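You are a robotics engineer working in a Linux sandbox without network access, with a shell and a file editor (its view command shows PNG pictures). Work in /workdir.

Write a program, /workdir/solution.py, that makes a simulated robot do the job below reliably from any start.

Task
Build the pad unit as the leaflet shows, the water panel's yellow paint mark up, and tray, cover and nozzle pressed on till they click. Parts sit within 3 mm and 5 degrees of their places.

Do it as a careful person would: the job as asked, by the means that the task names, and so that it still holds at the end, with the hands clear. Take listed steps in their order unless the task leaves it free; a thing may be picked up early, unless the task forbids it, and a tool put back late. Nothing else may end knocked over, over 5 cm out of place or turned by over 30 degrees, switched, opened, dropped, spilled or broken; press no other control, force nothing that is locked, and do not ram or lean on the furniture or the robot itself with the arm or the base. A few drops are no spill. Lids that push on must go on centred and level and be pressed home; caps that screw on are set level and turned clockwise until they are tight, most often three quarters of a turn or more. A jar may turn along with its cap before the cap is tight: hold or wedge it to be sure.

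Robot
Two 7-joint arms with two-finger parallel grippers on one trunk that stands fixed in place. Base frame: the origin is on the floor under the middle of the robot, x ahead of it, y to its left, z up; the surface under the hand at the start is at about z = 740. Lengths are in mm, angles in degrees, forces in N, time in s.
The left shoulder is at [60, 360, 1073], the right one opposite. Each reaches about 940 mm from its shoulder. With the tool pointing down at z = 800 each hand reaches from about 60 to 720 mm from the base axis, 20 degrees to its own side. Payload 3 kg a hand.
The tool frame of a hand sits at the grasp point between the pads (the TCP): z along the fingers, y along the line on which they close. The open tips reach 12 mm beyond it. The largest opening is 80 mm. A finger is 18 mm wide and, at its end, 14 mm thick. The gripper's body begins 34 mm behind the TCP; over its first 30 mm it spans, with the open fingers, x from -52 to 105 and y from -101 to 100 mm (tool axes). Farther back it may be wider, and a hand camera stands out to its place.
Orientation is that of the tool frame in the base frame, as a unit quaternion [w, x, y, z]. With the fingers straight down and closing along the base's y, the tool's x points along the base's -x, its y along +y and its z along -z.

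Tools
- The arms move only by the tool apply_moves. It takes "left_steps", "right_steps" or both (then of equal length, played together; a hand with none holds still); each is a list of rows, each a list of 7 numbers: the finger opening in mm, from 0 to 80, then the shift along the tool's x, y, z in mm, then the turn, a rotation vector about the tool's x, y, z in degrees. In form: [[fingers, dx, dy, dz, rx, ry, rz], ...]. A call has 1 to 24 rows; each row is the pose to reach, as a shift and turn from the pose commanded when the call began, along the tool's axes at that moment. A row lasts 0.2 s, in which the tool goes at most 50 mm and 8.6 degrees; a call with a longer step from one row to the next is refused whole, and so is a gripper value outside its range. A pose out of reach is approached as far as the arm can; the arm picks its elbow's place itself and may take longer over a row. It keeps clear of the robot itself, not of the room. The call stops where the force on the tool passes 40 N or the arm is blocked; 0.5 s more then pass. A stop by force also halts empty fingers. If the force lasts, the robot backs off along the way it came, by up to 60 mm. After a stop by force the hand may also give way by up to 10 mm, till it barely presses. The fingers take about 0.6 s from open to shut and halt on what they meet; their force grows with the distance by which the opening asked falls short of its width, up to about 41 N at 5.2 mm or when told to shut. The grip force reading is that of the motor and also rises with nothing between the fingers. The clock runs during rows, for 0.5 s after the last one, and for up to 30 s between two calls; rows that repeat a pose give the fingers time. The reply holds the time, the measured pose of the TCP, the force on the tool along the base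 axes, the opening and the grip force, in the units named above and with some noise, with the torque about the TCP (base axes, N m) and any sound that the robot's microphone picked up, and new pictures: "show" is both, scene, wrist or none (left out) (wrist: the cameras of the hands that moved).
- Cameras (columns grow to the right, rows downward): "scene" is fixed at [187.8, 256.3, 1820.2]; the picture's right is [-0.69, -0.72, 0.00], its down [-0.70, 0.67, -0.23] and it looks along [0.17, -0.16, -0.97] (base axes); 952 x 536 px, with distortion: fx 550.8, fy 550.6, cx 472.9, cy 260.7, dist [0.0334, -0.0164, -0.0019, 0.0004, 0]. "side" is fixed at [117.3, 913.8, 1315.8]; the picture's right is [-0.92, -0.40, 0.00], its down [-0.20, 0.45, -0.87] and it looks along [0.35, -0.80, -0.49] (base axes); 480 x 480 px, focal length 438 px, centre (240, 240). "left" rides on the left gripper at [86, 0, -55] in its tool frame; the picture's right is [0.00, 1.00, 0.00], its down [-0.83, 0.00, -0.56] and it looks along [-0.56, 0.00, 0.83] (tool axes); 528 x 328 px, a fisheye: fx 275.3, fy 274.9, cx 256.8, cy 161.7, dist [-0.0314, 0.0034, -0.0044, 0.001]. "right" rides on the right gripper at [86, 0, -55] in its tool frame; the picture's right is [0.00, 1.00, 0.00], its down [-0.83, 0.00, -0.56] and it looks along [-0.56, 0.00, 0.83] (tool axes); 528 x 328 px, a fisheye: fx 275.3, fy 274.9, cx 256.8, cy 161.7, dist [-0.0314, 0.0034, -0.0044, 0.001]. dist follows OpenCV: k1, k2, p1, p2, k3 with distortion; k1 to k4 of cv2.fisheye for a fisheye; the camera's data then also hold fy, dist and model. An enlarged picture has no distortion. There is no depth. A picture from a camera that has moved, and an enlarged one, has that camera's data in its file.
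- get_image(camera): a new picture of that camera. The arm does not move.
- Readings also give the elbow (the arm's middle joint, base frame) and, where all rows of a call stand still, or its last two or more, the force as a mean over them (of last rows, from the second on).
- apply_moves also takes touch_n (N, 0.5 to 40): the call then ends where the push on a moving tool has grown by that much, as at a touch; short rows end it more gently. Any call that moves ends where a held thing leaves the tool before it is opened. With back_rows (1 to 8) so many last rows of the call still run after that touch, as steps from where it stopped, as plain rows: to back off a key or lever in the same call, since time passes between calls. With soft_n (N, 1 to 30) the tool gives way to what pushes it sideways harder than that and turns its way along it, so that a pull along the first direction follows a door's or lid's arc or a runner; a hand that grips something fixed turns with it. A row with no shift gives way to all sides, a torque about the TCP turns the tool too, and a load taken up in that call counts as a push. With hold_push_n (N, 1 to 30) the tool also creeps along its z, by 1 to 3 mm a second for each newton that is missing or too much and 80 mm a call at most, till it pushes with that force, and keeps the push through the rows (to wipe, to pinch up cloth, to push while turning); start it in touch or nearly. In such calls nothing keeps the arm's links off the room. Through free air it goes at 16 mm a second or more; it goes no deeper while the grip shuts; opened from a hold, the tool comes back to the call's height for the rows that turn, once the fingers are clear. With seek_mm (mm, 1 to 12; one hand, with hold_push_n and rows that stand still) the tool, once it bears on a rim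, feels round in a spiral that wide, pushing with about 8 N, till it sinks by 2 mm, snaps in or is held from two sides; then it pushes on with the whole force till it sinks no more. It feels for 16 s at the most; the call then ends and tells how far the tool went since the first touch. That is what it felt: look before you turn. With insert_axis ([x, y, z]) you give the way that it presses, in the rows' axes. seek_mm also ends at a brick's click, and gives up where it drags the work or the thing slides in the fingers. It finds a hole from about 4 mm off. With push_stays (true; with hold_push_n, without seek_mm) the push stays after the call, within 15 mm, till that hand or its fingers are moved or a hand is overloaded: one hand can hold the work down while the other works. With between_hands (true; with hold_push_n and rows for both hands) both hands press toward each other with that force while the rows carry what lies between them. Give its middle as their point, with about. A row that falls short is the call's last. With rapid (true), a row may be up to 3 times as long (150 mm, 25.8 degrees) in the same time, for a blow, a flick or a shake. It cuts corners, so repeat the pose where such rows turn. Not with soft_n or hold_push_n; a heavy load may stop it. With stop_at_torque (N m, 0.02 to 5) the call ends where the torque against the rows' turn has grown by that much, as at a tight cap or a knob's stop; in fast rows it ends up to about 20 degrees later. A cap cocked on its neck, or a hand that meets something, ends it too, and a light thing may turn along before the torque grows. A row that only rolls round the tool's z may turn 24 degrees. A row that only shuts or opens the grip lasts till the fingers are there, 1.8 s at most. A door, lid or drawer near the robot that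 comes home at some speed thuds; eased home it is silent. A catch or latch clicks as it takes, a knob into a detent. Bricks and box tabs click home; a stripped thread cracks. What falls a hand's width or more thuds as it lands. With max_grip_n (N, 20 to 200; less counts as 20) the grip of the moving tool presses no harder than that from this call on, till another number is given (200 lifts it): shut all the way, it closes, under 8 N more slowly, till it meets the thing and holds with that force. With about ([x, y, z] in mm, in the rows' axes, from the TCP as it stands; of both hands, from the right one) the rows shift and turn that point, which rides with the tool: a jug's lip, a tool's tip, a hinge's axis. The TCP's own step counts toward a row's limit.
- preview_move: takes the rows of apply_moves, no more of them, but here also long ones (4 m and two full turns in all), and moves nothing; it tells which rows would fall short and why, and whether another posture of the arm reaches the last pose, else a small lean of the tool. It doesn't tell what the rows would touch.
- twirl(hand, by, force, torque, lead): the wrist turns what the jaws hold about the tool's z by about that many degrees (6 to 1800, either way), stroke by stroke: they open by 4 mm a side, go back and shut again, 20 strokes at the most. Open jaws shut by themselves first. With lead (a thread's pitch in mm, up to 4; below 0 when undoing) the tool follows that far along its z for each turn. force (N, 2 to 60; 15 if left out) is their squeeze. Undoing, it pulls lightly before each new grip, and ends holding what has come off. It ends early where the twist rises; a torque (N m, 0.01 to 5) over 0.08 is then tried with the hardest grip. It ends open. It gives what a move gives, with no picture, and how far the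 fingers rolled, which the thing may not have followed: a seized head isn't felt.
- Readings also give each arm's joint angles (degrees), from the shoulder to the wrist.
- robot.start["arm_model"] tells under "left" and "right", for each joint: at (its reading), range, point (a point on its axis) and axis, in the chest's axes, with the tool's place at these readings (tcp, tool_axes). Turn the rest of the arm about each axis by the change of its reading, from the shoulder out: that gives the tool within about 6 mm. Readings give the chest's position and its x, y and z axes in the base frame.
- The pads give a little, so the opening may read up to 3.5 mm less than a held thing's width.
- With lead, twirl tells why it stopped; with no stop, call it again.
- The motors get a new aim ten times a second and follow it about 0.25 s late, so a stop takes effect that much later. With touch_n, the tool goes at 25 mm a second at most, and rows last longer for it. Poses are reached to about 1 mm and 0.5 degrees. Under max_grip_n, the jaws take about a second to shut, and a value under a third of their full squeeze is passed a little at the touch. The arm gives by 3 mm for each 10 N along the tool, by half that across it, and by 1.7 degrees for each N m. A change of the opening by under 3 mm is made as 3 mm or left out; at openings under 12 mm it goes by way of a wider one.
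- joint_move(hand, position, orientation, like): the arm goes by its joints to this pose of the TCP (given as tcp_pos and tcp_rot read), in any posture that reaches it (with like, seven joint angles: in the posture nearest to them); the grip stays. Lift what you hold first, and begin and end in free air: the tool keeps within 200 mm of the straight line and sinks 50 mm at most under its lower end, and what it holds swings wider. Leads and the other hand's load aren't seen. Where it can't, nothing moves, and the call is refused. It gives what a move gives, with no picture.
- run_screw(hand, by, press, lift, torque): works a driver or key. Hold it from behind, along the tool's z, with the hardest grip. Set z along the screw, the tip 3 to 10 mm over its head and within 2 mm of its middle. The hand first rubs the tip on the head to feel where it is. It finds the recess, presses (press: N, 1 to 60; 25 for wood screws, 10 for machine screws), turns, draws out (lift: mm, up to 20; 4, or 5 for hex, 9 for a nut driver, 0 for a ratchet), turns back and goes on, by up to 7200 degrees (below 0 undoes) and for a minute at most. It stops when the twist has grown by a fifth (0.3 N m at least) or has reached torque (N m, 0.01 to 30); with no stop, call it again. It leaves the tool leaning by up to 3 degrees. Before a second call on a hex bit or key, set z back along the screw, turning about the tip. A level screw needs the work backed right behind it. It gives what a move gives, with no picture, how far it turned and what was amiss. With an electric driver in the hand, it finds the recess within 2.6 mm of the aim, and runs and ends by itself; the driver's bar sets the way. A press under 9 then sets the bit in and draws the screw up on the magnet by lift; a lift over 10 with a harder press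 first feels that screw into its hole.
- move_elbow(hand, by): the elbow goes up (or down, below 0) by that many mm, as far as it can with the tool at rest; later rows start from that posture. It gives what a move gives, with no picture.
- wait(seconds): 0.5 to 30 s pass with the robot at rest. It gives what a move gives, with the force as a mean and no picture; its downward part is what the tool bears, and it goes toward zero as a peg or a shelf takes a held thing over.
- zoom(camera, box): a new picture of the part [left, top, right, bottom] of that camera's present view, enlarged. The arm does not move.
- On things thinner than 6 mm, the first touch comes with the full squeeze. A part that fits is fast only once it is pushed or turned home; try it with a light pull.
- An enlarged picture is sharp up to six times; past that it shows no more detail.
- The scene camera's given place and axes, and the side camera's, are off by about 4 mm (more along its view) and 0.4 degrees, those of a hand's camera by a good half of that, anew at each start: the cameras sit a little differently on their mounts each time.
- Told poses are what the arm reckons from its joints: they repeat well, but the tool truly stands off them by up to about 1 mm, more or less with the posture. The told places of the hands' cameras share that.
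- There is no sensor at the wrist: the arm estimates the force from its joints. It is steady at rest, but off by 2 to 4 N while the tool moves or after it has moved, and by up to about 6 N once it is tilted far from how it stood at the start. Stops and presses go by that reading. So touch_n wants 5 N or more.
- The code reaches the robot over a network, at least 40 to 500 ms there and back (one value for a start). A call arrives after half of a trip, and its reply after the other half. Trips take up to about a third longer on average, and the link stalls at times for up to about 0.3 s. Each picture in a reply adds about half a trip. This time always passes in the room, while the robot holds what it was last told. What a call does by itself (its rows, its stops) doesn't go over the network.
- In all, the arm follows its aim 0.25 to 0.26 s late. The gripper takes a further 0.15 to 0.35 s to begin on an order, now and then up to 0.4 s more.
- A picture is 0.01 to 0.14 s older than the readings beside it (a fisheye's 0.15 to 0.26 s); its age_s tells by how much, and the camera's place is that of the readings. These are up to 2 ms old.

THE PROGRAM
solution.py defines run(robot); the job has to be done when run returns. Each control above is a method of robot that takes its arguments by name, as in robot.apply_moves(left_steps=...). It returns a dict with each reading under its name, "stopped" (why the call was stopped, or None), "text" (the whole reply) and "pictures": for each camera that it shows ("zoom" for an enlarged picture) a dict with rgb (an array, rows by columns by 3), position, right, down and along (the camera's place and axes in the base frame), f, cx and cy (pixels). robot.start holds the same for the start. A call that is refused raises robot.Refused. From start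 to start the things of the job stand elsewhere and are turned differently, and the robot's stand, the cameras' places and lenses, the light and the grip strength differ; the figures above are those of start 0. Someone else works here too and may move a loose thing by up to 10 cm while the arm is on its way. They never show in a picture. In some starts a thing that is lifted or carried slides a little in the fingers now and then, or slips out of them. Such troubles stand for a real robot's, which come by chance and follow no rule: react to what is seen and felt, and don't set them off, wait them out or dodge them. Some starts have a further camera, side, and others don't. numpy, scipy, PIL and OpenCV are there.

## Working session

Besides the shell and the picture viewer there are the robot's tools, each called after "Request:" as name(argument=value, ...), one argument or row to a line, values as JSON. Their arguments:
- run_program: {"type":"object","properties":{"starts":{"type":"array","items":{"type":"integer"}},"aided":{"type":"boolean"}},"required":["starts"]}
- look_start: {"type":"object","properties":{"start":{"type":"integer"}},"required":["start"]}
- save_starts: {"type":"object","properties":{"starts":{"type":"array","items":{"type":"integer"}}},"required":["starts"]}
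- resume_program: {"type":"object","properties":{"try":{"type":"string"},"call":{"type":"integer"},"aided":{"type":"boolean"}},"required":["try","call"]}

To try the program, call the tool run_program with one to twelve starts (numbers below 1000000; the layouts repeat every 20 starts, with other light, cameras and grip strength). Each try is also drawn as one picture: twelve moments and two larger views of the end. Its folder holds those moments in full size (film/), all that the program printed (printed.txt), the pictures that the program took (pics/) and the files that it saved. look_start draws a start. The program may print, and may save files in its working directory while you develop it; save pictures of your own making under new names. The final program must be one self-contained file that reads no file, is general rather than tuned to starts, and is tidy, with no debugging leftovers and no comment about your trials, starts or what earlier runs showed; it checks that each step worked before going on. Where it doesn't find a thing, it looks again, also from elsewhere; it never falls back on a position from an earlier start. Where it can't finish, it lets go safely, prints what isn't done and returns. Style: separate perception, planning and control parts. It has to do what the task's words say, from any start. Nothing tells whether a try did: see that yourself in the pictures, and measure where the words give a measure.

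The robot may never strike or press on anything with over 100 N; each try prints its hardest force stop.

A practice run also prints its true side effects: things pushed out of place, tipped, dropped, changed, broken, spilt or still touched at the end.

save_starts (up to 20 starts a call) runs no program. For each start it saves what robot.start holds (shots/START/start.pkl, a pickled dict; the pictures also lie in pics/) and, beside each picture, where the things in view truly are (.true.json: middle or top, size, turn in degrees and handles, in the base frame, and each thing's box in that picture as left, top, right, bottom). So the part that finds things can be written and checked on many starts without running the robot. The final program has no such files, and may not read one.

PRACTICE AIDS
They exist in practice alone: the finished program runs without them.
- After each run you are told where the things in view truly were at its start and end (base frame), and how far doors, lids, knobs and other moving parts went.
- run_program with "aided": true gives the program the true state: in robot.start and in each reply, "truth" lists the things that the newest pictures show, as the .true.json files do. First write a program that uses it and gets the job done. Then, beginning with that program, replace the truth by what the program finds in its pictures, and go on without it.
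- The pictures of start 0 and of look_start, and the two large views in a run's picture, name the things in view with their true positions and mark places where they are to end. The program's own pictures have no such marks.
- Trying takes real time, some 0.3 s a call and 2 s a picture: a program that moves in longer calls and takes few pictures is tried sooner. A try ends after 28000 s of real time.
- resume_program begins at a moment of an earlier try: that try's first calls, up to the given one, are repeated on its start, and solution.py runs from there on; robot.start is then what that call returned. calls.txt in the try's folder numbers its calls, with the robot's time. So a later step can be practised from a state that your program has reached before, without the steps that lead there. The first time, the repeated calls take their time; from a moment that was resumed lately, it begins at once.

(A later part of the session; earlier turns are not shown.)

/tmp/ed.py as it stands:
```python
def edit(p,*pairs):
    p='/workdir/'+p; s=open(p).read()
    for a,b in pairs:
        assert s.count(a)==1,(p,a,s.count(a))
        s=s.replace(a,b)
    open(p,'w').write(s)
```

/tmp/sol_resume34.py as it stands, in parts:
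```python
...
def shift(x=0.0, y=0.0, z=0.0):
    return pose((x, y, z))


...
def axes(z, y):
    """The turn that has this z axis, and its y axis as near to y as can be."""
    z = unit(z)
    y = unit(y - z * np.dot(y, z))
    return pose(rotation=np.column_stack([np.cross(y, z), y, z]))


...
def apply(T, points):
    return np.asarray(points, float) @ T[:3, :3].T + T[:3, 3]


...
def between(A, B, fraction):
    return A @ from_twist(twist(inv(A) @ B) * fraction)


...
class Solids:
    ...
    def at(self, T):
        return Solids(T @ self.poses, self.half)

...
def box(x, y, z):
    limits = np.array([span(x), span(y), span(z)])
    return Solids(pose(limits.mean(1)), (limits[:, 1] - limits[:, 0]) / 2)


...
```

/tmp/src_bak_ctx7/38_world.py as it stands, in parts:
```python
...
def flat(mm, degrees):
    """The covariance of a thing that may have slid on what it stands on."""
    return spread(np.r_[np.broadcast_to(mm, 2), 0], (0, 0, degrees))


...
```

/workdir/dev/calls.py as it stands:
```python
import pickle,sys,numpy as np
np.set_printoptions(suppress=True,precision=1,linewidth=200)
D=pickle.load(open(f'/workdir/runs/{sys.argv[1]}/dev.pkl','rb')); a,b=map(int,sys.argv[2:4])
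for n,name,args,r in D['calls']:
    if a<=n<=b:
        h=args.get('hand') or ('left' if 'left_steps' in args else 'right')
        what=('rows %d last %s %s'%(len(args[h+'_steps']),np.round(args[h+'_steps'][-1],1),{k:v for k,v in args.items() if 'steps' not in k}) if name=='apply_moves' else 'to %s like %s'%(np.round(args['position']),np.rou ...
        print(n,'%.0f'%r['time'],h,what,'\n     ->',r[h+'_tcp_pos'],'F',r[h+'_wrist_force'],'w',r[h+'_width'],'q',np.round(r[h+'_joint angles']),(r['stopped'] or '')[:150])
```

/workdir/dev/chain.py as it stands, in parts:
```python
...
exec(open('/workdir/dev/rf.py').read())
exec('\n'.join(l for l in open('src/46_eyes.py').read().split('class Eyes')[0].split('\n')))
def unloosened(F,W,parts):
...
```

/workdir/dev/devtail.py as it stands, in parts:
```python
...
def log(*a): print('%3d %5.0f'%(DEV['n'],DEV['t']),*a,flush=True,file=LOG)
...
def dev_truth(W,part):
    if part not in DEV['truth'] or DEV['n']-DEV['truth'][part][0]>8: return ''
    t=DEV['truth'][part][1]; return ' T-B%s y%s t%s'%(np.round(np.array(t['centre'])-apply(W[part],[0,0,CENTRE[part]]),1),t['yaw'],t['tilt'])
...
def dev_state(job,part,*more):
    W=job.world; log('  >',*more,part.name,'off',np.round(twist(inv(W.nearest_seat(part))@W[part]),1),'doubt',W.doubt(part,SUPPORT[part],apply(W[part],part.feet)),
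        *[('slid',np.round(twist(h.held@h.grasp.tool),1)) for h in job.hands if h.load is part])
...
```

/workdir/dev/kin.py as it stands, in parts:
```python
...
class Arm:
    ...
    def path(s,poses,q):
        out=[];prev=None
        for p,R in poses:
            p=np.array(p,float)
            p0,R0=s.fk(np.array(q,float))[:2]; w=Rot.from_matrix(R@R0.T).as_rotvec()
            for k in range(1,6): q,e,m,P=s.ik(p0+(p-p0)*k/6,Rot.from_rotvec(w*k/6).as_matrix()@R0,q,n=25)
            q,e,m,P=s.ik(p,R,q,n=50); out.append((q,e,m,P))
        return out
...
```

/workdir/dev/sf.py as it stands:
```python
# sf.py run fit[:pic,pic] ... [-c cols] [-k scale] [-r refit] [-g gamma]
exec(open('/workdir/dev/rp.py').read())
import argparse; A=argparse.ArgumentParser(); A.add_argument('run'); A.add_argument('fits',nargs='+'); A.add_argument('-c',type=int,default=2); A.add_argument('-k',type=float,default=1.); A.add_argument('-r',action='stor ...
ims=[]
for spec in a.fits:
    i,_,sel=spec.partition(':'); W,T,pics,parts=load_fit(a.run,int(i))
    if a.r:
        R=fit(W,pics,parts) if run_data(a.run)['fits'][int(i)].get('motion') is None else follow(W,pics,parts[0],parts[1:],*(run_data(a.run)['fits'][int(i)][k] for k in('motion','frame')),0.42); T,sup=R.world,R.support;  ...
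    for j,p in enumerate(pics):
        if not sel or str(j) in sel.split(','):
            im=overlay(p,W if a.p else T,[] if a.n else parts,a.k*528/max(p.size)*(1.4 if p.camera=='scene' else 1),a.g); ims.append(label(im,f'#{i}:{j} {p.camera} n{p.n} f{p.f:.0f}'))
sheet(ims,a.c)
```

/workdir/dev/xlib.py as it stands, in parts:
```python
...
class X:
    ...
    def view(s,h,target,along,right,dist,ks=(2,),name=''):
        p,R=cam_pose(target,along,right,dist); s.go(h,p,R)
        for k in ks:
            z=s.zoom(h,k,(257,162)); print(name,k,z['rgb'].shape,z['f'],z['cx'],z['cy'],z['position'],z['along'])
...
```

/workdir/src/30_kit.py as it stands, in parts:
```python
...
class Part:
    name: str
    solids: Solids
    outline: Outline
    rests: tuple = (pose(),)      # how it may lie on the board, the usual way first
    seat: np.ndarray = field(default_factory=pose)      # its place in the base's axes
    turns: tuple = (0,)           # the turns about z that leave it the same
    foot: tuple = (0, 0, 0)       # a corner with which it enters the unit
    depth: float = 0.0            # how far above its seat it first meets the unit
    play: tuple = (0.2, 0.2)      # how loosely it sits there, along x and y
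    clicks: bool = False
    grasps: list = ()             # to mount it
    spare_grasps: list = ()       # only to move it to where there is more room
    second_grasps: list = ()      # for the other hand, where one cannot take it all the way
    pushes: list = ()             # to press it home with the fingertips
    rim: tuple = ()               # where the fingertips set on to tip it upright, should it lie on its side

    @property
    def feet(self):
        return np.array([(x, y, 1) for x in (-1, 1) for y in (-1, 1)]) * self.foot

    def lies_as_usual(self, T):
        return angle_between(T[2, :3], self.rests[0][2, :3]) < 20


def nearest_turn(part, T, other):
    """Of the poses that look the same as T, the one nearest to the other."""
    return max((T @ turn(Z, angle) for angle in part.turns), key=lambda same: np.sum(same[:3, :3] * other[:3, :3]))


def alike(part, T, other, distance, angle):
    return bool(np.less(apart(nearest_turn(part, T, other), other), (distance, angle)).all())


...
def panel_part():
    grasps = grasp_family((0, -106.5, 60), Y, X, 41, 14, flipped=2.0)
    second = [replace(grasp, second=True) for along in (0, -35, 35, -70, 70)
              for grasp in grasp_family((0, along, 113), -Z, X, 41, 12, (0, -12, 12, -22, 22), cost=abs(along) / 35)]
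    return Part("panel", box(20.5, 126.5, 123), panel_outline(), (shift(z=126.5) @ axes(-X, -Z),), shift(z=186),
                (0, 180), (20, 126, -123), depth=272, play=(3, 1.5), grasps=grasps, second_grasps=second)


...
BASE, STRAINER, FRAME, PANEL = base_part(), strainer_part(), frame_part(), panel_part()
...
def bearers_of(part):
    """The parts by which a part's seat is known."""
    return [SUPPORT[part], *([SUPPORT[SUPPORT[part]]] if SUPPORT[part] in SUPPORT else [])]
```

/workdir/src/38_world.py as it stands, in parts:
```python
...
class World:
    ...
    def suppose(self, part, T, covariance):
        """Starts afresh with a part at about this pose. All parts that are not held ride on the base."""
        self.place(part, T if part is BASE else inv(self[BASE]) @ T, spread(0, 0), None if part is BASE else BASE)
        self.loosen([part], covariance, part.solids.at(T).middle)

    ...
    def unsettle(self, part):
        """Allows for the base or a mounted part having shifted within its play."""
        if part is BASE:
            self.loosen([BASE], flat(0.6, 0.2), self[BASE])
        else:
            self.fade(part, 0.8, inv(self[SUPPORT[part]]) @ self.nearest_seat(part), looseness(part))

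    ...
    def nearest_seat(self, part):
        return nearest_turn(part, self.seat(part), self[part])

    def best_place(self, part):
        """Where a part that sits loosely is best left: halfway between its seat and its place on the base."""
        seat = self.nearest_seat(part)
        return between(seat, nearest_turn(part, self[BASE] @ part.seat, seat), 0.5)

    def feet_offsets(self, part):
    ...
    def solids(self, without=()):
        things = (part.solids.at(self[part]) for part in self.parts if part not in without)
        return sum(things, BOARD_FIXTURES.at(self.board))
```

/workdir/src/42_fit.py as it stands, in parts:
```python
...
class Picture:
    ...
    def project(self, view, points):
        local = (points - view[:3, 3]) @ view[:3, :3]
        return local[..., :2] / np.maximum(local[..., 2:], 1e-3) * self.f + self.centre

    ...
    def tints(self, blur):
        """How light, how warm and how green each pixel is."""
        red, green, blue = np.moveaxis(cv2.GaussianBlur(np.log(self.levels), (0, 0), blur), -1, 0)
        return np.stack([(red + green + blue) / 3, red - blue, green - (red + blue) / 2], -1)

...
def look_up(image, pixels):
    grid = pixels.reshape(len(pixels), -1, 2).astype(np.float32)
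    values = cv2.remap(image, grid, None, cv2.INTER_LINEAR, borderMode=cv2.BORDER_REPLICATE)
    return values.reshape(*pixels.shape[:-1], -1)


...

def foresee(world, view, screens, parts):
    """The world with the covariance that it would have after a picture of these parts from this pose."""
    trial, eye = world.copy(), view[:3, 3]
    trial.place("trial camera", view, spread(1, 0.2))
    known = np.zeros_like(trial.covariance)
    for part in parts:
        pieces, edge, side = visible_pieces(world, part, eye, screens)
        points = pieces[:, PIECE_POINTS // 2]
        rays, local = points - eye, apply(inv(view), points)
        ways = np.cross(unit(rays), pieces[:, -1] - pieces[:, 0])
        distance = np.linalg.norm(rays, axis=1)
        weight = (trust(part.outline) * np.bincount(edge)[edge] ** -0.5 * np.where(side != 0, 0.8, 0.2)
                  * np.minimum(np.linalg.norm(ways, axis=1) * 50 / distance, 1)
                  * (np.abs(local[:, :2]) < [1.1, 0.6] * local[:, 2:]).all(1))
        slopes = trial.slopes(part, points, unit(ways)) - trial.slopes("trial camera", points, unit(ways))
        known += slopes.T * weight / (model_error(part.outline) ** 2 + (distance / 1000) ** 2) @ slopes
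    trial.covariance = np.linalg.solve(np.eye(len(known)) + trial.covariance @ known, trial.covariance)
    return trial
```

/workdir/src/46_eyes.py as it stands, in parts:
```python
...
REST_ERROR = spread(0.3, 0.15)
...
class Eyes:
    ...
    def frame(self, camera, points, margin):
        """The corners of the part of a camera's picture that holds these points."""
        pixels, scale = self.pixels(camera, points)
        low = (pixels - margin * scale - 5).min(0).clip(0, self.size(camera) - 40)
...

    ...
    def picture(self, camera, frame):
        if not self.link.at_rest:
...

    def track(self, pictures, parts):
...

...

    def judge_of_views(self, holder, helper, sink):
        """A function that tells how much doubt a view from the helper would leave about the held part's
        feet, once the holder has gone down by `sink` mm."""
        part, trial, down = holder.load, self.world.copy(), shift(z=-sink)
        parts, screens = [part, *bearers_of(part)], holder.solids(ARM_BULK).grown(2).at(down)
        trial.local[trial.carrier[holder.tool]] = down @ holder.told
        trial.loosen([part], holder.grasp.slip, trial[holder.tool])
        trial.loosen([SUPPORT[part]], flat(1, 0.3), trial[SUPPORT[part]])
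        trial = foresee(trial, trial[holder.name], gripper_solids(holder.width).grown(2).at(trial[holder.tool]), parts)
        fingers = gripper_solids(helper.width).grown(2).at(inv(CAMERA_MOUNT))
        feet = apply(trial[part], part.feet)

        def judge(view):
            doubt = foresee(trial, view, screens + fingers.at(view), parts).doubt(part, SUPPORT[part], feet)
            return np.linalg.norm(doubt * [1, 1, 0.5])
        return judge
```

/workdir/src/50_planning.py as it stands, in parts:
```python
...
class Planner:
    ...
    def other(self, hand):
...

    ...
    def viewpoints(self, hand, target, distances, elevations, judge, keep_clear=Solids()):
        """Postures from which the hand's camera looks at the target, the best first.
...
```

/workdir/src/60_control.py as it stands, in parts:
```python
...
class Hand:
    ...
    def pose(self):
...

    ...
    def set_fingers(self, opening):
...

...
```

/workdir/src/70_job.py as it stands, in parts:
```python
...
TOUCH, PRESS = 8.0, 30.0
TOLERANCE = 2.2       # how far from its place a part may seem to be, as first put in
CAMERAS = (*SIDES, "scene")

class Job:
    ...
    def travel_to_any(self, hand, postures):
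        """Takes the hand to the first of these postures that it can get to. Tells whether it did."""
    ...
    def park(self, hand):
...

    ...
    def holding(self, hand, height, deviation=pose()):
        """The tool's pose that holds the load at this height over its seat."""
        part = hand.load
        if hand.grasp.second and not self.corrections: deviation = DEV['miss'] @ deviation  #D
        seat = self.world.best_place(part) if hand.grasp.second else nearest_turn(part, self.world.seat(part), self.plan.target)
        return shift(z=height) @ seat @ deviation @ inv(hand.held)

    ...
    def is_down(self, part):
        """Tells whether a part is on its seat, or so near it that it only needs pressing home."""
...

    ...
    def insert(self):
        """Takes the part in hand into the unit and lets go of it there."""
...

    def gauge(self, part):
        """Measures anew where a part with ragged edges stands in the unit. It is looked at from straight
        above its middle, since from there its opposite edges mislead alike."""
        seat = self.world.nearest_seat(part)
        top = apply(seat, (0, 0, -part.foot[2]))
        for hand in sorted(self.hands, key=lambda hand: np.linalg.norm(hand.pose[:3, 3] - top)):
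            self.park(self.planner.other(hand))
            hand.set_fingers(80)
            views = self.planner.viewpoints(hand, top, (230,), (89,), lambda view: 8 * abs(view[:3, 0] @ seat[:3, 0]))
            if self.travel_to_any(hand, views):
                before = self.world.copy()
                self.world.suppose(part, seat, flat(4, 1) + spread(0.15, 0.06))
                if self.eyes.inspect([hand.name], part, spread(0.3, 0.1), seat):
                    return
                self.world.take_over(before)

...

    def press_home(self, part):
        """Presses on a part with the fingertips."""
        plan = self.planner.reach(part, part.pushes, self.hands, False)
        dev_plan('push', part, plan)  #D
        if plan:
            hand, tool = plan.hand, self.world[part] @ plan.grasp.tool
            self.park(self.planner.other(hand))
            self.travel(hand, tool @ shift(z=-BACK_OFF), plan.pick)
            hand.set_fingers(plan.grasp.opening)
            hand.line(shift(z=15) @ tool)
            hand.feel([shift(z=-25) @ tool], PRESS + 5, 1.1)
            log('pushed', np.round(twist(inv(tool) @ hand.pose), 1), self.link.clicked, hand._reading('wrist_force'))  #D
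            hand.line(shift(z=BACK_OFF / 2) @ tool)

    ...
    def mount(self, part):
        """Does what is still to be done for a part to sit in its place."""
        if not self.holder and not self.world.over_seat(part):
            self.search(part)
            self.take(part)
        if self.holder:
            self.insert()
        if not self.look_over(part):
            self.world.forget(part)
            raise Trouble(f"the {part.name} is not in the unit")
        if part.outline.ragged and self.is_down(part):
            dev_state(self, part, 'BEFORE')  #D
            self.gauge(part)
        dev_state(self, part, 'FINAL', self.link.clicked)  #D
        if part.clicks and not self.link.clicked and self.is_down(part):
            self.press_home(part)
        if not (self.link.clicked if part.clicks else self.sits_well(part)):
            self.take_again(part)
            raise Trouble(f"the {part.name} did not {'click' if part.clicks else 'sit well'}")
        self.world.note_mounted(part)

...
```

View /workdir/v/m.png

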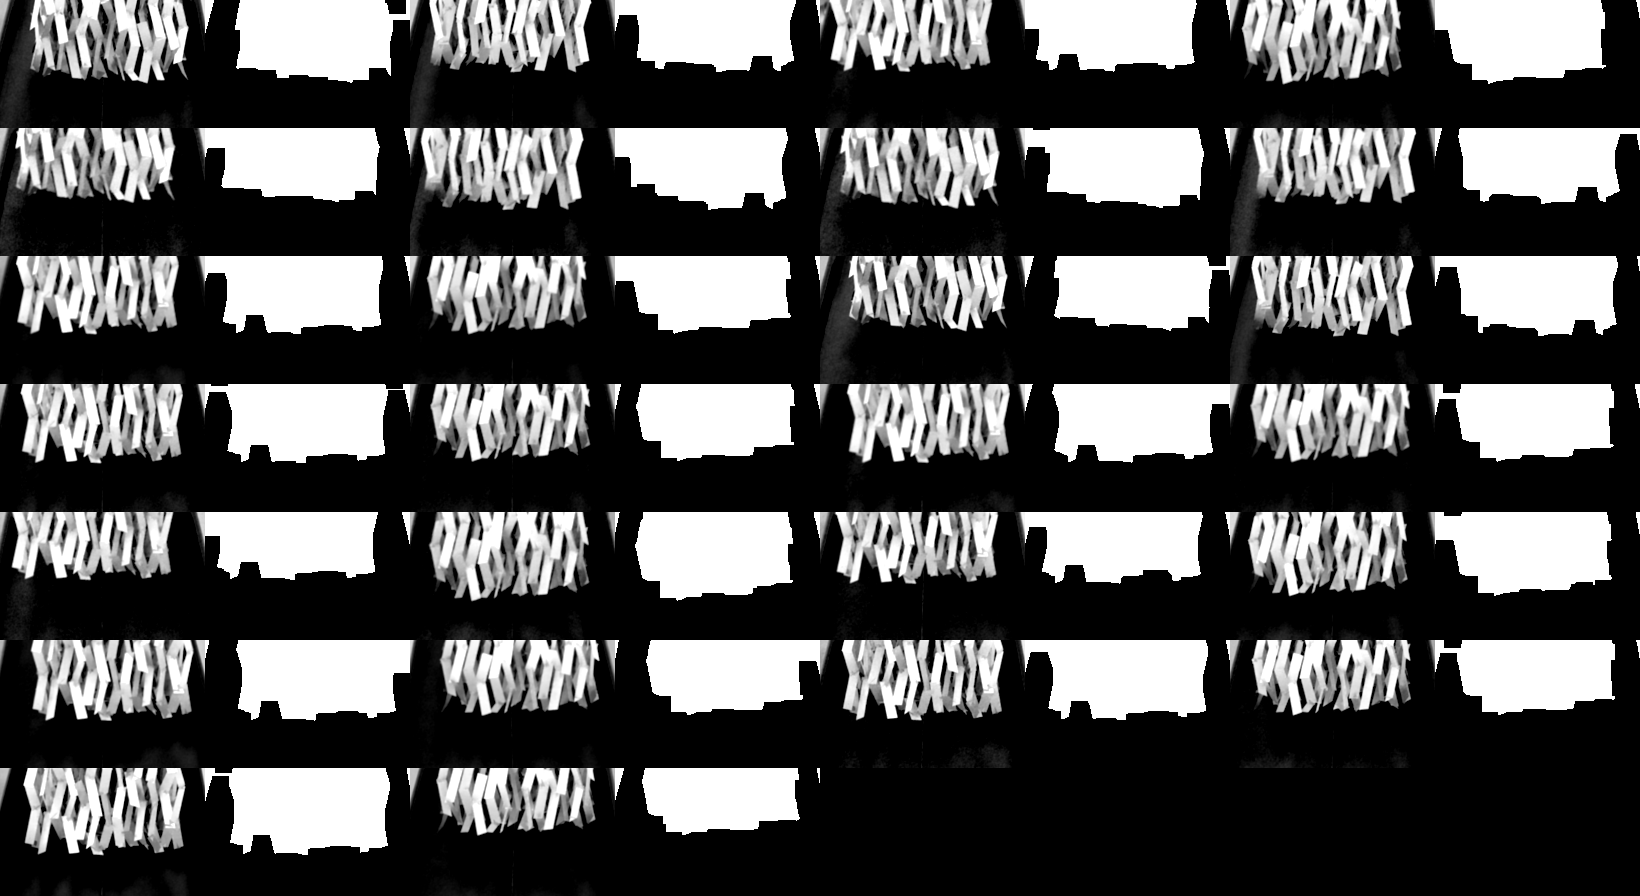

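```bash
cd /workdir && export OMP_NUM_THREADS=1; cat > /tmp/e2.py <<'E'
import sys; sys.path.insert(0,'dev')
from ed import edit
edit('src/42_fit.py',
('''def foresee(world''','''def panel_end(world, picture, end):
    """The middle of one end of the panel's top, as x and y in the axes of its seat. Seen from straight
    above, the end stands out light against the frame's dark leg."""
    x, y = np.meshgrid(np.arange(-25, 25.1, 0.25), np.arange(111, 138, 0.25))
    points = apply(world.seat(PANEL), np.dstack([x, end * y, np.full(x.shape, -PANEL.foot[2])]))
    grey = look_up(picture.tints(0.7), picture.project(world[picture.camera], points))[..., 0]
    dark, light = np.median(grey[y > 134]), np.percentile(grey[y < 120], 85)
    strips = np.pad(np.uint8(grey > dark + 0.55 * (light - dark)), 20)
    filled = cv2.morphologyEx(strips, cv2.MORPH_CLOSE, np.ones((17, 17), np.uint8))[20:-20, 20:-20]
    return np.array([np.average(x, weights=filled * (y < 122) + 1e-9),
                     end * (y.min() + np.ptp(y) * filled[np.abs(x) < 15].mean())])


def foresee(world'''))
edit('src/46_eyes.py',
('''    def judge_of_views(''','''    def gauge_panel(self, camera):
        """Measures from straight above where the panel stands in the frame. Tells whether both ends showed."""
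        seat, bearers = self.world.seat(PANEL), bearers_of(PANEL)
        regions = [box(30, span, (123, 150)).at(seat) for span in ((-100, -138), (100, 138), 138)]
        pictures = [self.picture(camera, self.frame(camera, region.corners, 12)) for region in regions]
        for bearer in bearers:
            self.world.unsettle(bearer)
        self.track(pictures, bearers)
        near, far = (panel_end(self.world, picture, end) for picture, end in zip(pictures, (-1, 1)))
        log('gauge', near, far)  #D
        if abs(far[1] - near[1] - 247) > 4 or abs(far[0] - near[0]) > 6:
            return False
        found = self.world.seat(PANEL) @ shift(*(near + far) / 2) @ axes(Z, np.r_[far - near, 0])
        self.world.suppose(PANEL, found, flat(0.5, 0.3) + REST_ERROR)
        log('gauged', dev_truth(self.world, PANEL), dev_truth(self.world, FRAME))  #D
        return True

    def judge_of_views('''))
edit('src/38_world.py',
('''    def best_place(self, part):
        """Where a part that sits loosely is best left: halfway between its seat and its place on the base."""
        seat = self.nearest_seat(part)
        return between(seat, nearest_turn(part, self[BASE] @ part.seat, seat), 0.5)
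''','''    def places(self, part):
        """Where a part belongs by what bears it, and where by the base. It is best left halfway between."""
        seat = self.nearest_seat(part)
        return seat, nearest_turn(part, self[BASE] @ part.seat, seat)

    def miss(self, part):
        """How far to the side a part's middle is from the farther of its two places."""
        middle = part.solids.middle[:3, 3]
        return max(np.linalg.norm((apply(self[part], middle) - apply(T, middle))[:2]) for T in self.places(part))
'''))
edit('src/30_kit.py',
('''    clicks: bool = False
''','''    tolerance: float = 2.8        # how far from its place it may seem to be, as first put in
    clicks: bool = False
'''),
('''depth=272, play=(3, 1.5), grasps=grasps, second_grasps=second)''','''depth=272, play=(3, 1.5), tolerance=2.1, grasps=grasps, second_grasps=second)'''))
s=open('src/70_job.py').read()
a=s.index('    def gauge(self, part):'); b=s.index('    def press_home')
s=s[:a]+'''    def gauge_panel(self):
        """Looks at the panel from straight above its middle, since from there its ragged ends mislead alike."""
        seat = self.world.seat(PANEL)
        top = apply(seat, (0, 0, -PANEL.foot[2]))
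        for hand in sorted(self.hands, key=lambda hand: np.linalg.norm(hand.pose[:3, 3] - top)):
            self.park(self.planner.other(hand))
            hand.set_fingers(80)
            views = self.planner.viewpoints(hand, top, (230,), (89,), lambda view: 8 * abs(view[:3, 0] @ seat[:3, 0]))
            if self.travel_to_any(hand, views) and self.eyes.gauge_panel(hand.name):
                return

    def sits_well(self, part):
        if part is PANEL and self.is_down(part):
            self.gauge_panel()
        log('miss', part.name, '%.1f' % self.world.miss(part))  #D
        return self.is_down(part) and self.world.miss(part) < part.tolerance + 0.5 * self.corrections

'''+s[b:]
open('src/70_job.py','w').write(s)
edit('src/70_job.py',
('''        if part.outline.ragged and self.is_down(part):
            dev_state(self, part, 'BEFORE')  #D
            self.gauge(part)
''',''),
('''TOLERANCE = 2.2       # how far from its place a part may seem to be, as first put in
''',''),
('''        seat = self.world.best_place(part) if hand.grasp.second else nearest_turn(part, self.world.seat(part), self.plan.target)
''','''        seat = (between(*self.world.places(part), 0.5) if hand.grasp.second
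                else nearest_turn(part, self.world.seat(part), self.plan.target))
'''))
E
python /tmp/e2.py; grep -n best_place src/*.py; for s in 70 73 74 75 77; do echo "== $s"; grep -B7 -A3 "TROUBLE the [fnt]\|TROUBLE there" runs/031_start$s/log.txt | grep -v "distinction\|in view" | cut -c1-210; done
```

```text
== 70
266   411    ends tray 0.062 0.363
267   411 #61 follow 0.81:1*,0.80:-4,0.81:-9 s nozzle 0.81 d0.4/0.0 T-B[-0.   0.5 -0.1] y-70.0 t90
267   411 plan tray ('right', '3.9', array([   0.,  -20.,    1.,  127., -127.,    0.]), 80, array([ 38.,  14.,   0., 131.,  -0.,  35., -52.]), array([ 640.,  -15., 1090.]))
270   420 follow right 3 9.3s 65.0 want [ 38  14   0 131   0  35 -52] off 1.9
272   422 #62 follow 0.82:23*,0.82:18,0.82:12 r tray 0.82 d0.5/0.2 T-B[-0.2  1.  -0.5] y-90.0 t0
272   422    ends tray 0.186 0.548
272   422 moved by 0.8
275   429 TROUBLE the fingers met something on the way to a part
279   438 follow right 3 6.4s 62.0 want [-28 -32   0 131   0  81 -28] off 0.2
281   440 #63 follow 0.88:19*,0.89:11,0.89:5 s cover 0.88 d0.1/0.0 T-B[-0.   1.6  0.4] y0.0 t0
282   440 #64 follow 0.00:0,0.00:-3,0.00:-6 NONE s tray 0.18 d8.7/0.5 T-B[  0.2 -59.6  -0.5] y-90.0 t0
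== 73
407   513 plan nozzle ('right', '10.3', array([  3.,   0.,  22.,  -0., -90.,  -0.]), 30.5, array([ 11.,  11.,   0., 145.,  -0.,  24., -52.]), array([ 490.,  -13., 1110.]))
409   516 follow right 2 1.3s 21.0 want [ 11  11   0 145   0  24 -52] off 0.5
411   518 #86 follow 0.53:-17,0.60:-19*,0.67:-21 r nozzle 0.60 d1.4/2.6 T-B[-0.3  0.7 -0.1] y164.0 t90
411   518 moved by 2.1
416   526 #87 follow 0.60:-8*,0.60:-14,0.45:-19 r nozzle 0.60 d0.2/0.1 T-B[-0.1  0.6 -0.1] y164.0 t90
416   526 moved by 0.3
418   529 grip right nozzle 9.5 38.9 [-1.  -1.5 -0.5]
419   531 TROUBLE the fingers closed to 10 mm on the nozzle
422   537 follow right 3 3.4s 57.0 want [-28 -32   0 131   0  81 -28] off 0.4
425   540 #88 follow 0.00:0,0.00:-3,0.00:-6 NONE s nozzle 0.39 d5.9/0.7 T-B[-3.2  1.4 -0.1] y156.0 t90
427   540 #89 identify s nozzle 0.86 d4.8/2.9 T-B[-1.2 -1.3  0. ] y156.0 t90
== 74
393   449 #110 follow 0.00:0,0.86:77*,0.86:73 llrrs cover 0.86 d3.8/0.6 T-B[ 0.5 -0.1  0.5] y-89.0 t0; tray 0.87 d0.2/0.1 T-B[ 0.4 -0.1  0. ] y-90.0 t0; frame 0.74 d0.1/0.1 T-B[ 0.6  0.4 -0.3] y-90.0 t0
393   449   > FINAL True cover off [-0.2 -0.1 -0.5  0.1 -0.1  0.3] doubt [0.15 0.14 0.23]
395   455 follow right 2 6.4s 70.0 want [-28 -32   0 131   0  81 -28] off 0.5
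397   460 follow left 2 4.1s 60.0 want [-28 -32   0 131   0  81 -28] off 0.2
400   463 #111 follow 0.65:-1*,0.69:-5,0.70:-8 s nozzle 0.65 d0.1/0.0 T-B[  52.7 -296.8  -13.2] y-98.0 t90
400   463 plan nozzle None
400   463 aside nozzle None
400   463 TROUBLE there is no room to grasp the nozzle
402   463 #112 identify s nozzle 0.39 d9.2/4.8 T-B[ -51.4 -736.7   12. ] y-98.0 t90
== 75
273   452 #61 follow 0.83:2*,0.83:-4,0.83:-10 s nozzle 0.83 d0.3/0.0 T-B[-0.2 -0.7 -0.2] y-147.0 t90
273   452 plan tray ('left', '3.9', array([  0.,  20.,   1., 127., 127.,   0.]), 80, array([ 48.,  16.,   0., 128.,  -0.,  36., -42.]), array([ 590.,  -65., 1090.]))
277   463 follow left 4 11.3s 75.0 want [ 48  16   0 128   0  36 -42] off 1.3
279   465 #62 follow 0.79:23*,0.80:17,0.81:12 l tray 0.79 d0.3/0.1 T-B[ 0.1  0.3 -0.5] y-90.0 t0
279   465    ends tray 0.119 0.943
279   465 moved by 0.3
283   474 #63 follow 0.00:0,0.00:-3,0.00:-6 NONE l tray 0.28 d2.2/0.2 T-B[ 46.8 -75.   -0.4] y-90.0 t0
284   474 TROUBLE the tray is no longer where it was
287   484 follow left 4 10.5s 74.0 want [-28 -32   0 131   0  81 -28] off 0.4
289   486 #64 follow 0.83:10*,0.83:2,0.83:-4 s cover 0.83 d0.0/0.0 T-B[ 0.6  0.9 -0.1] y0.0 t0
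290   486 #65 follow 0.82:4*,0.82:-3,0.83:-9 s nozzle 0.82 d0.1/0.0 T-B[-0.1 -1.  -0.2] y-147.0 t90
== 77
478   699 #121 identify l nozzle 0.24 d8.6/6.5 T-B[ -64.8 -727.2   -1. ] y-120.0 t90
478   699 #122 identify l nozzle 0.31 d22.4/0.7 T-B[ -57.3 -752.4   -1. ] y-120.0 t90
478   699 TROUBLE the nozzle is no longer where it was
480   707 follow left 2 7.8s 84.0 want [-28 -32   0 131   0  81 -28] off 0.4
483   708 #123 identify s nozzle 0.34 d1.0/11.1 T-B[ -66.3 -808.3   12. ] y-120.0 t90
--
521   778 moved by 0.3
526   788 #134 follow 0.70:-2*,0.73:-8,0.69:-14 l nozzle 0.70 d0.0/0.1 T-B[-0.4 -0.2 -0.2] y-119.0 t90
526   788 moved by 0.1
528   792 grip left nozzle 15.6 37.6 [1.7 0.1 1.4]
530   797 #135 follow 0.00:0,0.00:-3,0.00:-6 NONE  nozzle 0.00 d0.0/0.0 T-B[ -0.2  -0.8 -80.1] y-119.0 t90
531   799 TEXT ['stopped (left hand): the held thing left the tool; the commanded pose is now the measured one']
531   799 aim reset left joint_move [ 0.9 -3.8  0.7  0.7  1.2  2.1]
532   801 TROUBLE the nozzle slipped out of the fingers
536   810 follow left 3 6.0s 77.0 want [-28 -32   0 131   0  81 -28] off 0.3
540   814 #136 identify s nozzle 0.86 d2.7/4.4 T-B[-0.7 -0.6  0. ] y34.0 t90
```

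```bash
cd /workdir && export OMP_NUM_THREADS=1; for s in 73 74 77; do echo "== $s"; grep -n "nozzle" runs/031_start$s/log.txt | grep -v "distinction\|in view" | sed 's/follow [^ ]* //; s/array//g' | cut -c1-150 | awk 'NR<=14 || /TROUBLE|plan|aside|grip/' | head -34; done; python dev/calls.py 031_start70 273 276 | cut -c1-330; cat src/44_search.py
```

```text
== 73
34: 17     9 #12 identify s nozzle 0.85 d6.7/2.6 T-B[ 0.3 -9.7  0. ] y175.0 t90
37: 17     9 #13 identify s nozzle 0.45 d2.4/4.0 T-B[ 0.8 -5.3  0. ] y175.0 t90
40: 19     9 #14 track lr base 0.64 d8.8/0.1; strainer 0.83 d9.3/0.9 T-B[ 1.1 -1.3 -0.1] y105.0 t0; frame 0.82 d9.2/0.1 T-B[ 0.1  0.7 -0.3] y-90.0 t90
48: 25     9 #20 s nozzle 0.83 d0.0/0.0 T-B[ 1.6 -0.9  0.2] y175.0 t90
76: 74    76 #33 s nozzle 0.84 d0.1/0.1 T-B[-1.3 -1.2  0.2] y175.0 t90
108:163   180 #46 s nozzle 0.78 d0.1/0.0 T-B[-0.3 -1.6 -0. ] y175.0 t90
156:286   342 #63 s nozzle 0.80 d0.1/0.0 T-B[-0.6 -2.2  0.1] y175.0 t90
185:344   413 #73 s nozzle 0.79 d0.1/0.0 T-B[-1.  -2.3  0.1] y175.0 t90
209:395   489 #81 s nozzle 0.79 d0.2/0.0 T-B[-1.2 -2.   0. ] y175.0 t90
210:395   489 plan nozzle None
211:395   489 aside nozzle ('right', '6.4', ([   3.,    0.,    7., -127.,   -0.,  127.]), 30, ([ 13.,   5.,   0., 154.,   0.,  21., -73.]), ([315., 10
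213:399   501 #82 r nozzle 0.79 d0.7/0.0 T-B[-0.7 -1.5  0.2] y175.0 t90
215:404   510 #83 NONE r nozzle 0.00 d0.0/0.0 T-B[60.3  9.5  0.2] y164.0 t90
216:406   510 #84 identify r nozzle 0.73 d5.6/7.3 T-B[-1.3 -0.1 -0. ] y164.0 t90
223:407   513 plan nozzle ('right', '10.3', ([  3.,   0.,  22.,  -0., -90.,  -0.]), 30.5, ([ 11.,  11.,   0., 145.,  -0.,  24., -52.]), ([ 490.,  -13.
229:418   529 grip right nozzle 9.5 38.9 [-1.  -1.5 -0.5]
230:419   531 TROUBLE the fingers closed to 10 mm on the nozzle
239:427   540 plan nozzle None
240:427   540 aside nozzle ('right', '6.2', ([  3.,   0.,   7.,  69., -69., -69.]), 54, ([ 13.,  12.,   0., 142.,  -0.,  25.,  36.]), ([316., 108., 76
246:438   563 grip right nozzle 45.4 38.9 [-2.   0.4  0.7]
252:454   587 plan nozzle ('right', '7.3', ([  3.,   0.,  22.,  -0., -90.,  -0.]), 30.5, ([ 64.,  19.,   0., 131.,  -0.,  30.,  87.]), ([ 490.,  -13.,
258:466   606 grip right nozzle 15.7 39.4 [-1.4 -1.1 -1.6]
== 74
40: 19     9 #14 identify s nozzle 0.64 d7.5/0.2 T-B[-5.5 -0.1  0. ] y-98.0 t90
43: 19     9 #15 identify s nozzle 0.47 d5.1/8.0 T-B[-5.   1.9  0. ] y-98.0 t90
46: 20     9 #16 identify s nozzle 0.45 d15.6/2.0 T-B[ -0.6 -14.4   0. ] y-98.0 t90
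49: 20     9 #17 identify s nozzle 0.35 d4.7/11.1 T-B[-1.2 -4.5  0. ] y-98.0 t90
52: 21     9 #18 identify s nozzle 0.63 d11.8/1.9 T-B[-19.6  -4.1   0. ] y-98.0 t90
55: 21     9 #19 identify s nozzle 0.55 d17.8/18.9 T-B[-19.4 -10.2   0. ] y-98.0 t90
58: 22     9 #20 identify s nozzle 0.28 d15.9/18.9 T-B[  6.4  -7.  -13. ] y-98.0 t90
61: 22     9 #21 identify s nozzle 0.36 d12.2/1.8 T-B[  1.3  -6.4 -13. ] y-98.0 t90
64: 23     9 #22 identify s nozzle 0.47 d6.6/1.3 T-B[ -52.3 -710.5   -1. ] y-98.0 t90
67: 23     9 #23 identify s nozzle 0.34 d7.7/10.0 T-B[ -62.6 -712.    -1. ] y-98.0 t90
70: 24     9 #24 identify s nozzle 0.37 d7.5/0.7 T-B[ 62.4 -24.7 -13. ] y-98.0 t90
73: 24     9 #25 identify s nozzle 0.49 d3.9/2.2 T-B[ 62.1 -28.6 -13. ] y-98.0 t90
76: 26     9 #26 track lr base 0.62 d5.1/0.2; strainer 0.70 d5.6/0.4 T-B[ 0.3 -0.8  0.2] y177.0 t0; frame 0.80 d4.7/0.2 T-B[-1.1  0.7 -0.5] y-90.0 t90
84: 32     9 #32 s nozzle 0.85 d2.1/7.8 T-B[ 0.1 -0.6  0.4] y-98.0 t90
299:400   463 plan nozzle None
300:400   463 aside nozzle None
301:400   463 TROUBLE there is no room to grasp the nozzle
334:411   476 plan nozzle None
335:411   476 aside nozzle ('right', '12.1', ([  5.,  -4.,   6.,  71., -71., -92.]), 56, ([-14.,  22.,  26., 132.,  12.,  29., -97.]), ([415.,  -5., 7
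341:422   498 grip right nozzle 45.8 41.6 [-1.5  0.6  0.6]
347:437   520 plan nozzle ('right', '6.9', ([  3.,   0.,  22.,  -0., -90.,  -0.]), 30.5, ([ 45.,  13.,   0., 141.,  -0.,  26.,  13.]), ([ 590.,  -13.,
353:450   540 grip right nozzle 15.4 41.5 [-0.8  0.1  1.7]
== 77
28: 17    12 #10 identify s nozzle 0.85 d4.9/1.9 T-B[-9.4 -2.4 -0. ] y-120.0 t90
31: 17    12 #11 identify s nozzle 0.50 d5.6/13.7 T-B[-9.2 -2.5  0. ] y-120.0 t90
34: 19    12 #12 track lr base 0.75 d10.1/0.2; strainer 0.59 d9.8/0.2 T-B[-0.1 -1.7  0.4] y-108.0 t0; frame 0.71 d10.7/0.2 T-B[ 0.8  0.2 -0.9] y-90.0 
42: 25    12 #18 s nozzle 0.85 d0.0/0.0 T-B[ 0.3 -1.9  0.6] y-120.0 t90
72: 79   108 #31 s nozzle 0.86 d0.1/0.0 T-B[ 0.3 -0.9  0.2] y-120.0 t90
103:170   242 #44 NONE s nozzle 0.00 d0.0/0.0 T-B[-0.2 -0.8  0.1] y-120.0 t90
104:172   242 #45 identify s nozzle 0.45 d4.0/14.9 T-B[ -65.1 -807.4   12. ] y-120.0 t90
107:172   242 #46 identify s nozzle 0.33 d2.5/5.5 T-B[ -64.5 -808.4   12. ] y-120.0 t90
110:173   242 #47 identify s nozzle 0.47 d4.4/4.4 T-B[-106.8 -585.2   -0. ] y-120.0 t90
113:173   242 #48 identify s nozzle 0.68 d18.6/0.4 T-B[-124.5 -581.3    0. ] y-120.0 t90
116:174   242 #49 identify s nozzle 0.47 d4.3/5.1 T-B[ 129.8 -584.9    0. ] y-120.0 t90
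119:174   242 #50 identify s nozzle 0.50 d4.4/7.8 T-B[ 131.8 -585.1    0. ] y-120.0 t90
122:175   242 #51 identify s nozzle 0.51 d0.5/0.8 T-B[ -58.5 -806.    -1. ] y-120.0 t90
125:175   242 #52 identify s nozzle 0.54 d2.4/0.1 T-B[ -60.4 -805.9   -1. ] y-120.0 t90
319:470   688 plan nozzle None
320:470   688 aside nozzle ('left', '10.7', ([  5.,   4.,   7., -52., -91.,  91.]), 54, ([ 33.,  36., -15., 120.,  30.,  -4.,  -9.]), ([627., 170., 76
341:478   699 TROUBLE the nozzle is no longer where it was
363:489   716 plan nozzle None
364:489   716 aside nozzle ('right', '8.0', ([  3.,   4.,   8.,  80., -62., -80.]), 56, ([ -2.,  22.,   0., 126.,  -0.,  32., -77.]), ([466., -73., 76
369:499   740 grip right nozzle 45.6 36.9 [ 0.6 -0.8 -0.1]
375:513   764 plan nozzle ('left', '6.7', ([  3.,   0.,  22.,  -0., -90.,  -0.]), 30.5, ([ 47.,  24.,   0., 122.,  -0.,  33.,  18.]), ([ 640., -115., 
382:528   792 grip left nozzle 15.6 37.6 [1.7 0.1 1.4]
386:532   801 TROUBLE the nozzle slipped out of the fingers
394:540   814 plan nozzle ('left', '13.5', ([  3.,   0.,  22.,  -0., -90.,  -0.]), 30.5, ([  16.,   33.,   27.,  113.,  -23.,   40., -178.]), ([ 640.,
395:540   814 aside nozzle ('right', '5.3', ([  6.,   0.,   7., -69., -69.,  69.]), 54, ([ 36.,  20.,   0., 128.,  -0.,  31.,   2.]), ([456.,  16., 76
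401:552   845 grip right nozzle 45.6 36.8 [ 0.3  0.  -0.1]
407:565   865 plan nozzle ('left', '7.1', ([  3.,   0.,  22.,  -0., -90.,  -0.]), 30.5, ([   6.,   25.,   34.,  127.,  -25.,   34., -176.]), ([ 639., 
414:582   896 grip left nozzle 15.6 37.6 [ 1.7 -1.   1.6]
273 425 right rows 6 last [80.  -0.9  0.4 35.2  0.  -0.1  0.2] {} 
     -> [480.0, -35.4, 848.8] F [-0.1, 0.6, -0.1] w 79.8 q [ 36.  19.   2. 131.  -1.  30. -51.] 
274 428 right rows 12 last [80.   0.1 -0.  45.  -0.   0.  -0. ] {'touch_n': 8.0} 
     -> [479.9, -35.8, 814.2] F [2.0, -0.5, 1.5] w 79.8 q [ 35.  23.   2. 131.  -2.  26. -51.] stopped in row 11 (right hand): the force on the tool changed by as much as was asked; the commanded pose now lies on the row's line, as far along as 
275 429 right rows 3 last [80.   0.  -0.  10.3 -0.   0.  -0. ] {'touch_n': 12.0} 
     -> [479.8, -35.6, 814.1] F [1.3, 0.0, 1.2] w 79.8 q [ 35.  23.   2. 131.  -2.  26. -51.] stopped in row 3 (right hand): the force on the tool changed by as much as was asked; the commanded pose now lies on the row's line, as far along as t
276 432 right rows 9 last [ 80.    0.2  -0.5 -79.9  -0.5  -0.1   0.1] {} 
     -> [480.1, -35.5, 893.8] F [0.9, 0.6, -0.8] w 79.8 q [ 34.  13.   3. 131.  -1.  36. -52.] 
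# ==================================================================================================
# Perception: searching the bench by colour and rough shape
# ==================================================================================================

CELL = 3.0
GROUND = np.stack(np.meshgrid(np.arange(150, 900, CELL), np.arange(-680, 720, CELL), 0, indexing="ij"), 3)[:, :, 0]
SOFTNESS = np.array([0.3, 0.18, 0.06, 0.3])     # of the limits of a colour
LEAST_MATCH = 0.35


class Overview:
    """A picture of the bench, with its colours taken relative to the board's wood."""

    def __init__(self, world, picture):
        self.picture, self.view = picture, world[picture.camera]
        pixels = picture.project(self.view, GROUND + BOARD_TOP * Z)
        own, shown = picture.tints(0.75), picture.shows(pixels)
        ground = look_up(own, pixels)
        if BASE in world:
            self.off_board = world.off_board(GROUND)
            wooden = shown & (self.off_board < 1)
        else:
            self.off_board = np.zeros(shown.shape)
            wooden = shown & (ground[..., WARM] > np.percentile(ground[..., WARM], 15) + 0.3)
        if wooden.sum() < 300:
            raise Trouble("the board is not in view")
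        self.surface = GROUND + (BOARD_TOP - BOARD_THICKNESS * (self.off_board > 0))[..., None] * Z
        scale = picture.f / (self.view[2, 3] - BOARD_TOP)
        self.traits = np.dstack([own - np.median(ground[wooden], 0), picture.roughness(max(scale, 1.5))])

    def evidence(self, limits, height, known):
        """Over the ground: 1 where this colour shows at this height, -1 where another does, and 0 where
        the robot or one of the known solids is in the way."""
        inside = np.minimum(self.traits - limits[:, 0], limits[:, 1] - self.traits) / SOFTNESS
        fits = np.clip(inside + 0.5, 0, 1).prod(2).astype(np.float32)
        points, eye = GROUND + (BOARD_TOP + height) * Z, self.view[:3, 3]
        pixels = self.picture.project(self.view, points)
        sparse = points[1::3, 1::3]
        beyond = eye + (sparse - eye) * (eye[2] - BOARD_TOP) / (eye[2] - BOARD_TOP - height)
        hidden = (self.picture.screens + known).hide(eye, beyond.reshape(-1, 3)).reshape(sparse.shape[:2])
        seen = cv2.resize(1 - hidden.astype(np.float32), GROUND.shape[1::-1]) * self.picture.shows(pixels)
        return (2 * look_up(fits, pixels)[..., 0] - 1) * seen


def stencil(body):
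    """Weights that reward a colour on the body's footprint and punish it round about."""
    height = np.ptp(body.corners[:, 2])
    gap = 2 + 0.15 * min(height, 60)
    count = int((np.linalg.norm(body.corners[:, :2], axis=1).max() + gap + 15) / CELL)
    steps = np.arange(-count, count + 1) * CELL
    points = np.stack(np.meshgrid(steps, steps, -1, indexing="ij"), 3).reshape(-1, 3)
    footprint = body.hide(1e6 * Z, points, 0).reshape(len(steps), -1)
    away = ndimage.distance_transform_edt(~footprint) * CELL
    ring = (away > gap) & (away < gap + 13)
    return (footprint / footprint.sum() - 0.6 * ring / ring.sum()).astype(np.float32)


def guesses(overview, part, rest, known, count):
    """The likeliest poses of a part that lies this way up, by its colour; those on the board come first."""
    body, found, best = part.outline.body.at(rest), [], []
    top, weights = body.corners[:, 2].max(), stencil(body)
    evidence = np.mean([overview.evidence(part.outline.colour, top * share, known)
                        for share in ((0.25, 0.85) if top > 100 else (0.6,))], 0).astype(np.float32)
    period = 360 / len(part.turns) if abs(rest[2, 2]) > 0.9 else 360
    middle = (len(weights) // 2,) * 2
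    for yaw in np.linspace(0, period, int(np.ceil(period / max(130 / middle[0], 1.5))), endpoint=False):
        turned = cv2.warpAffine(weights, cv2.getRotationMatrix2D(middle, yaw, 1), weights.shape)
        match = cv2.filter2D(evidence, -1, turned, borderType=cv2.BORDER_CONSTANT) - overview.off_board / 150
        peaks = np.argwhere((match == cv2.dilate(match, np.ones((15, 15)))) & (match > LEAST_MATCH))
        found += [(match[i, j], shift(*overview.surface[i, j]) @ turn(Z, yaw) @ rest) for i, j in peaks]
    for _, T in sorted(found, key=lambda one: -one[0]):
        if not any(alike(part, either, other, 25, 35) for other in best for either in either_way(part, T)):
            best.append(T)
            DEV.setdefault('match', []).append(round(float(_), 2))  #D
        if len(best) == count:
            break
    return best


def share_in_view(world, picture, part):
    """How much of a part's outline is in a picture and not hidden by other things."""
    view, alone = world[picture.camera], World()
    alone.place(part, world[part], spread(0, 0))
    shown, whole = (visible_pieces(scene, part, view[:3, 3], screens)[0][:, 0]
                    for scene, screens in ((world, picture.screens), (alone, Solids())))
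    return picture.shows(picture.project(view, shown)).sum() / len(whole)


def either_way(part, T):
    """The pose, and for a part whose ends differ by little, the same end for end."""
    return [T, T @ part.outline.reversal] if part.outline.token else [T]


def distinction(world, picture, part, T):
    """How clearly the picture shows the token of a part at this pose; NaN if that place is not in view."""
    if not part.outline.token:
        return 0.0
    lines, tint = part.outline.token
    view, points = world[picture.camera], apply(T, lines)
    pixels = picture.project(view, points)
    if not picture.shows(pixels).all() or picture.screens.hide(view[:3, 3], points.reshape(-1, 3)).any():
        return np.nan
    return look_up(picture.tints(1.5), pixels)[..., tint].std(1).max()
```

```bash
cd /workdir && export OMP_NUM_THREADS=1; sed -n 215,223p runs/031_start73/log.txt | cut -c1-150; echo; sed -n 341,363p runs/031_start77/log.txt | grep -v distinc | cut -c1-120; echo; grep -A1 "nozzle" runs/031_start74/log.txt | sed -n '/#32/,/#111/p' | grep -v "distinc\|^--\|plan" | cut -c1-130 | awk '/nozzle 0.[6-9]|NONE|support 0.[6-9]/'; python dev/sf.py 031_start77 48 -c 1 -k 0.7; cp v/m.png /tmp/a.png;  python dev/sf.py 031_start74 111 -c 1 -k 0.7; cp v/m.png /tmp/b.png; python dev/sf.py 031_start73 84 86 -c 2 -k 0.7; cp v/m.png /tmp/c.png; python -c "
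from PIL import Image
I=[Image.open(f'/tmp/{s}.png') for s in 'abc']
M=Image.new('RGB',(sum(i.width for i in I),max(i.height for i in I))); y=0
for i in I: M.paste(i,(y,0)); y+=i.width
M.save('v/m.png'); print(M.size)"
```

```text
404   510 #83 follow 0.00:-10,0.00:-13,0.00:-6 NONE r nozzle 0.00 d0.0/0.0 T-B[60.3  9.5  0.2] y164.0 t90
406   510 #84 identify r nozzle 0.73 d5.6/7.3 T-B[-1.3 -0.1 -0. ] y164.0 t90
406   510    in view 0.85 support 0.73
406   510    distinction 0.159
406   510 #85 identify r nozzle 0.57 d6.0/3.6 T-B[-0.1 -1.2 -0. ] y164.0 t90
406   510    in view 0.67 support 0.57
406   510    distinction 0.000
406   510 moved by 97.6
407   513 plan nozzle ('right', '10.3', array([  3.,   0.,  22.,  -0., -90.,  -0.]), 30.5, array([ 11.,  11.,   0., 145.,  -0.,  24., -52.]), array([ 

478   699 TROUBLE the nozzle is no longer where it was
480   707 follow left 2 7.8s 84.0 want [-28 -32   0 131   0  81 -28] off 0.4
483   708 #123 identify s nozzle 0.34 d1.0/11.1 T-B[ -66.3 -808.3   12. ] y-120.0 t90
483   708    in view 1.00 support 0.02
483   708 #124 identify s nozzle 0.34 d1.7/5.3 T-B[ -65.3 -808.3   12. ] y-120.0 t90
483   708    in view 1.00 support 0.02
484   708 #125 identify s nozzle 0.56 d0.7/4.2 T-B[ -58.5 -805.6   -1. ] y-120.0 t90
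484   708    in view 1.00 support 0.25
484   708 #126 identify s nozzle 0.45 d1.5/6.7 T-B[ -59.5 -805.6   -1. ] y-120.0 t90
484   708    in view 1.00 support 0.15
484   708 views right 97 [([-7, 41, 478], -20.0, -19.1), ([7, 41, 478], -20.0, -19.1), ([-21, 36, 478], -20.0, -19.0)]
486   715 follow right 2 7.1s 61.0 want [ 33  -8   0 119 -29  83 -60] off 1.0
489   716 #127 identify r nozzle 0.86 d1.9/1.9 T-B[ 0.5 -0.2 -0. ] y-120.0 t90
489   716    in view 1.00 support 0.86
489   716 #128 identify r nozzle 0.63 d2.5/2.0 T-B[ 1.  -0.5 -0. ] y-120.0 t90
489   716    in view 1.00 support 0.63
489   716 plan nozzle None

 32     9 #32 follow 0.54:-10,0.64:-17,0.85:-11* s nozzle 0.85 d2.1/7.8 T-B[ 0.1 -0.6  0.4] y-98.0 t90
 80    75 #45 follow 0.84:5*,0.81:-2,0.81:-8 s nozzle 0.84 d0.1/0.1 T-B[-0.5 -0.6 -0.1] y-98.0 t90
169   178 #58 follow 0.00:0,0.00:-3,0.00:-6 NONE s nozzle 0.00 d0.0/0.0 T-B[-0.1 -1.6 -0.1] y-98.0 t90
175   178 #68 identify s nozzle 0.63 d3.4/20.7 T-B[  55.2 -297.3  -13. ] y-98.0 t90
175   178    in view 0.38 support 0.61
290   326 #85 follow 0.00:0,0.48:-8,0.62:-11 NONE s nozzle 0.00 d0.0/0.0 T-B[  55.7 -296.5  -13.2] y-98.0 t90
293   326 #88 identify s nozzle 0.78 d12.5/8.9 T-B[  30.3 -114.3    0. ] y-98.0 t90
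293   326 #89 identify s nozzle 0.79 d8.1/12.3 T-B[  33.4 -118.9    0. ] y-98.0 t90
351   396 #103 follow 0.00:0,0.64:-6*,0.68:-10 s nozzle 0.64 d2.6/2.5 T-B[  52.7 -297.2  -13.2] y-98.0 t90
400   463 #111 follow 0.65:-1*,0.69:-5,0.70:-8 s nozzle 0.65 d0.1/0.0 T-B[  52.7 -296.8  -13.2] y-98.0 t90
(1774, 370)
```

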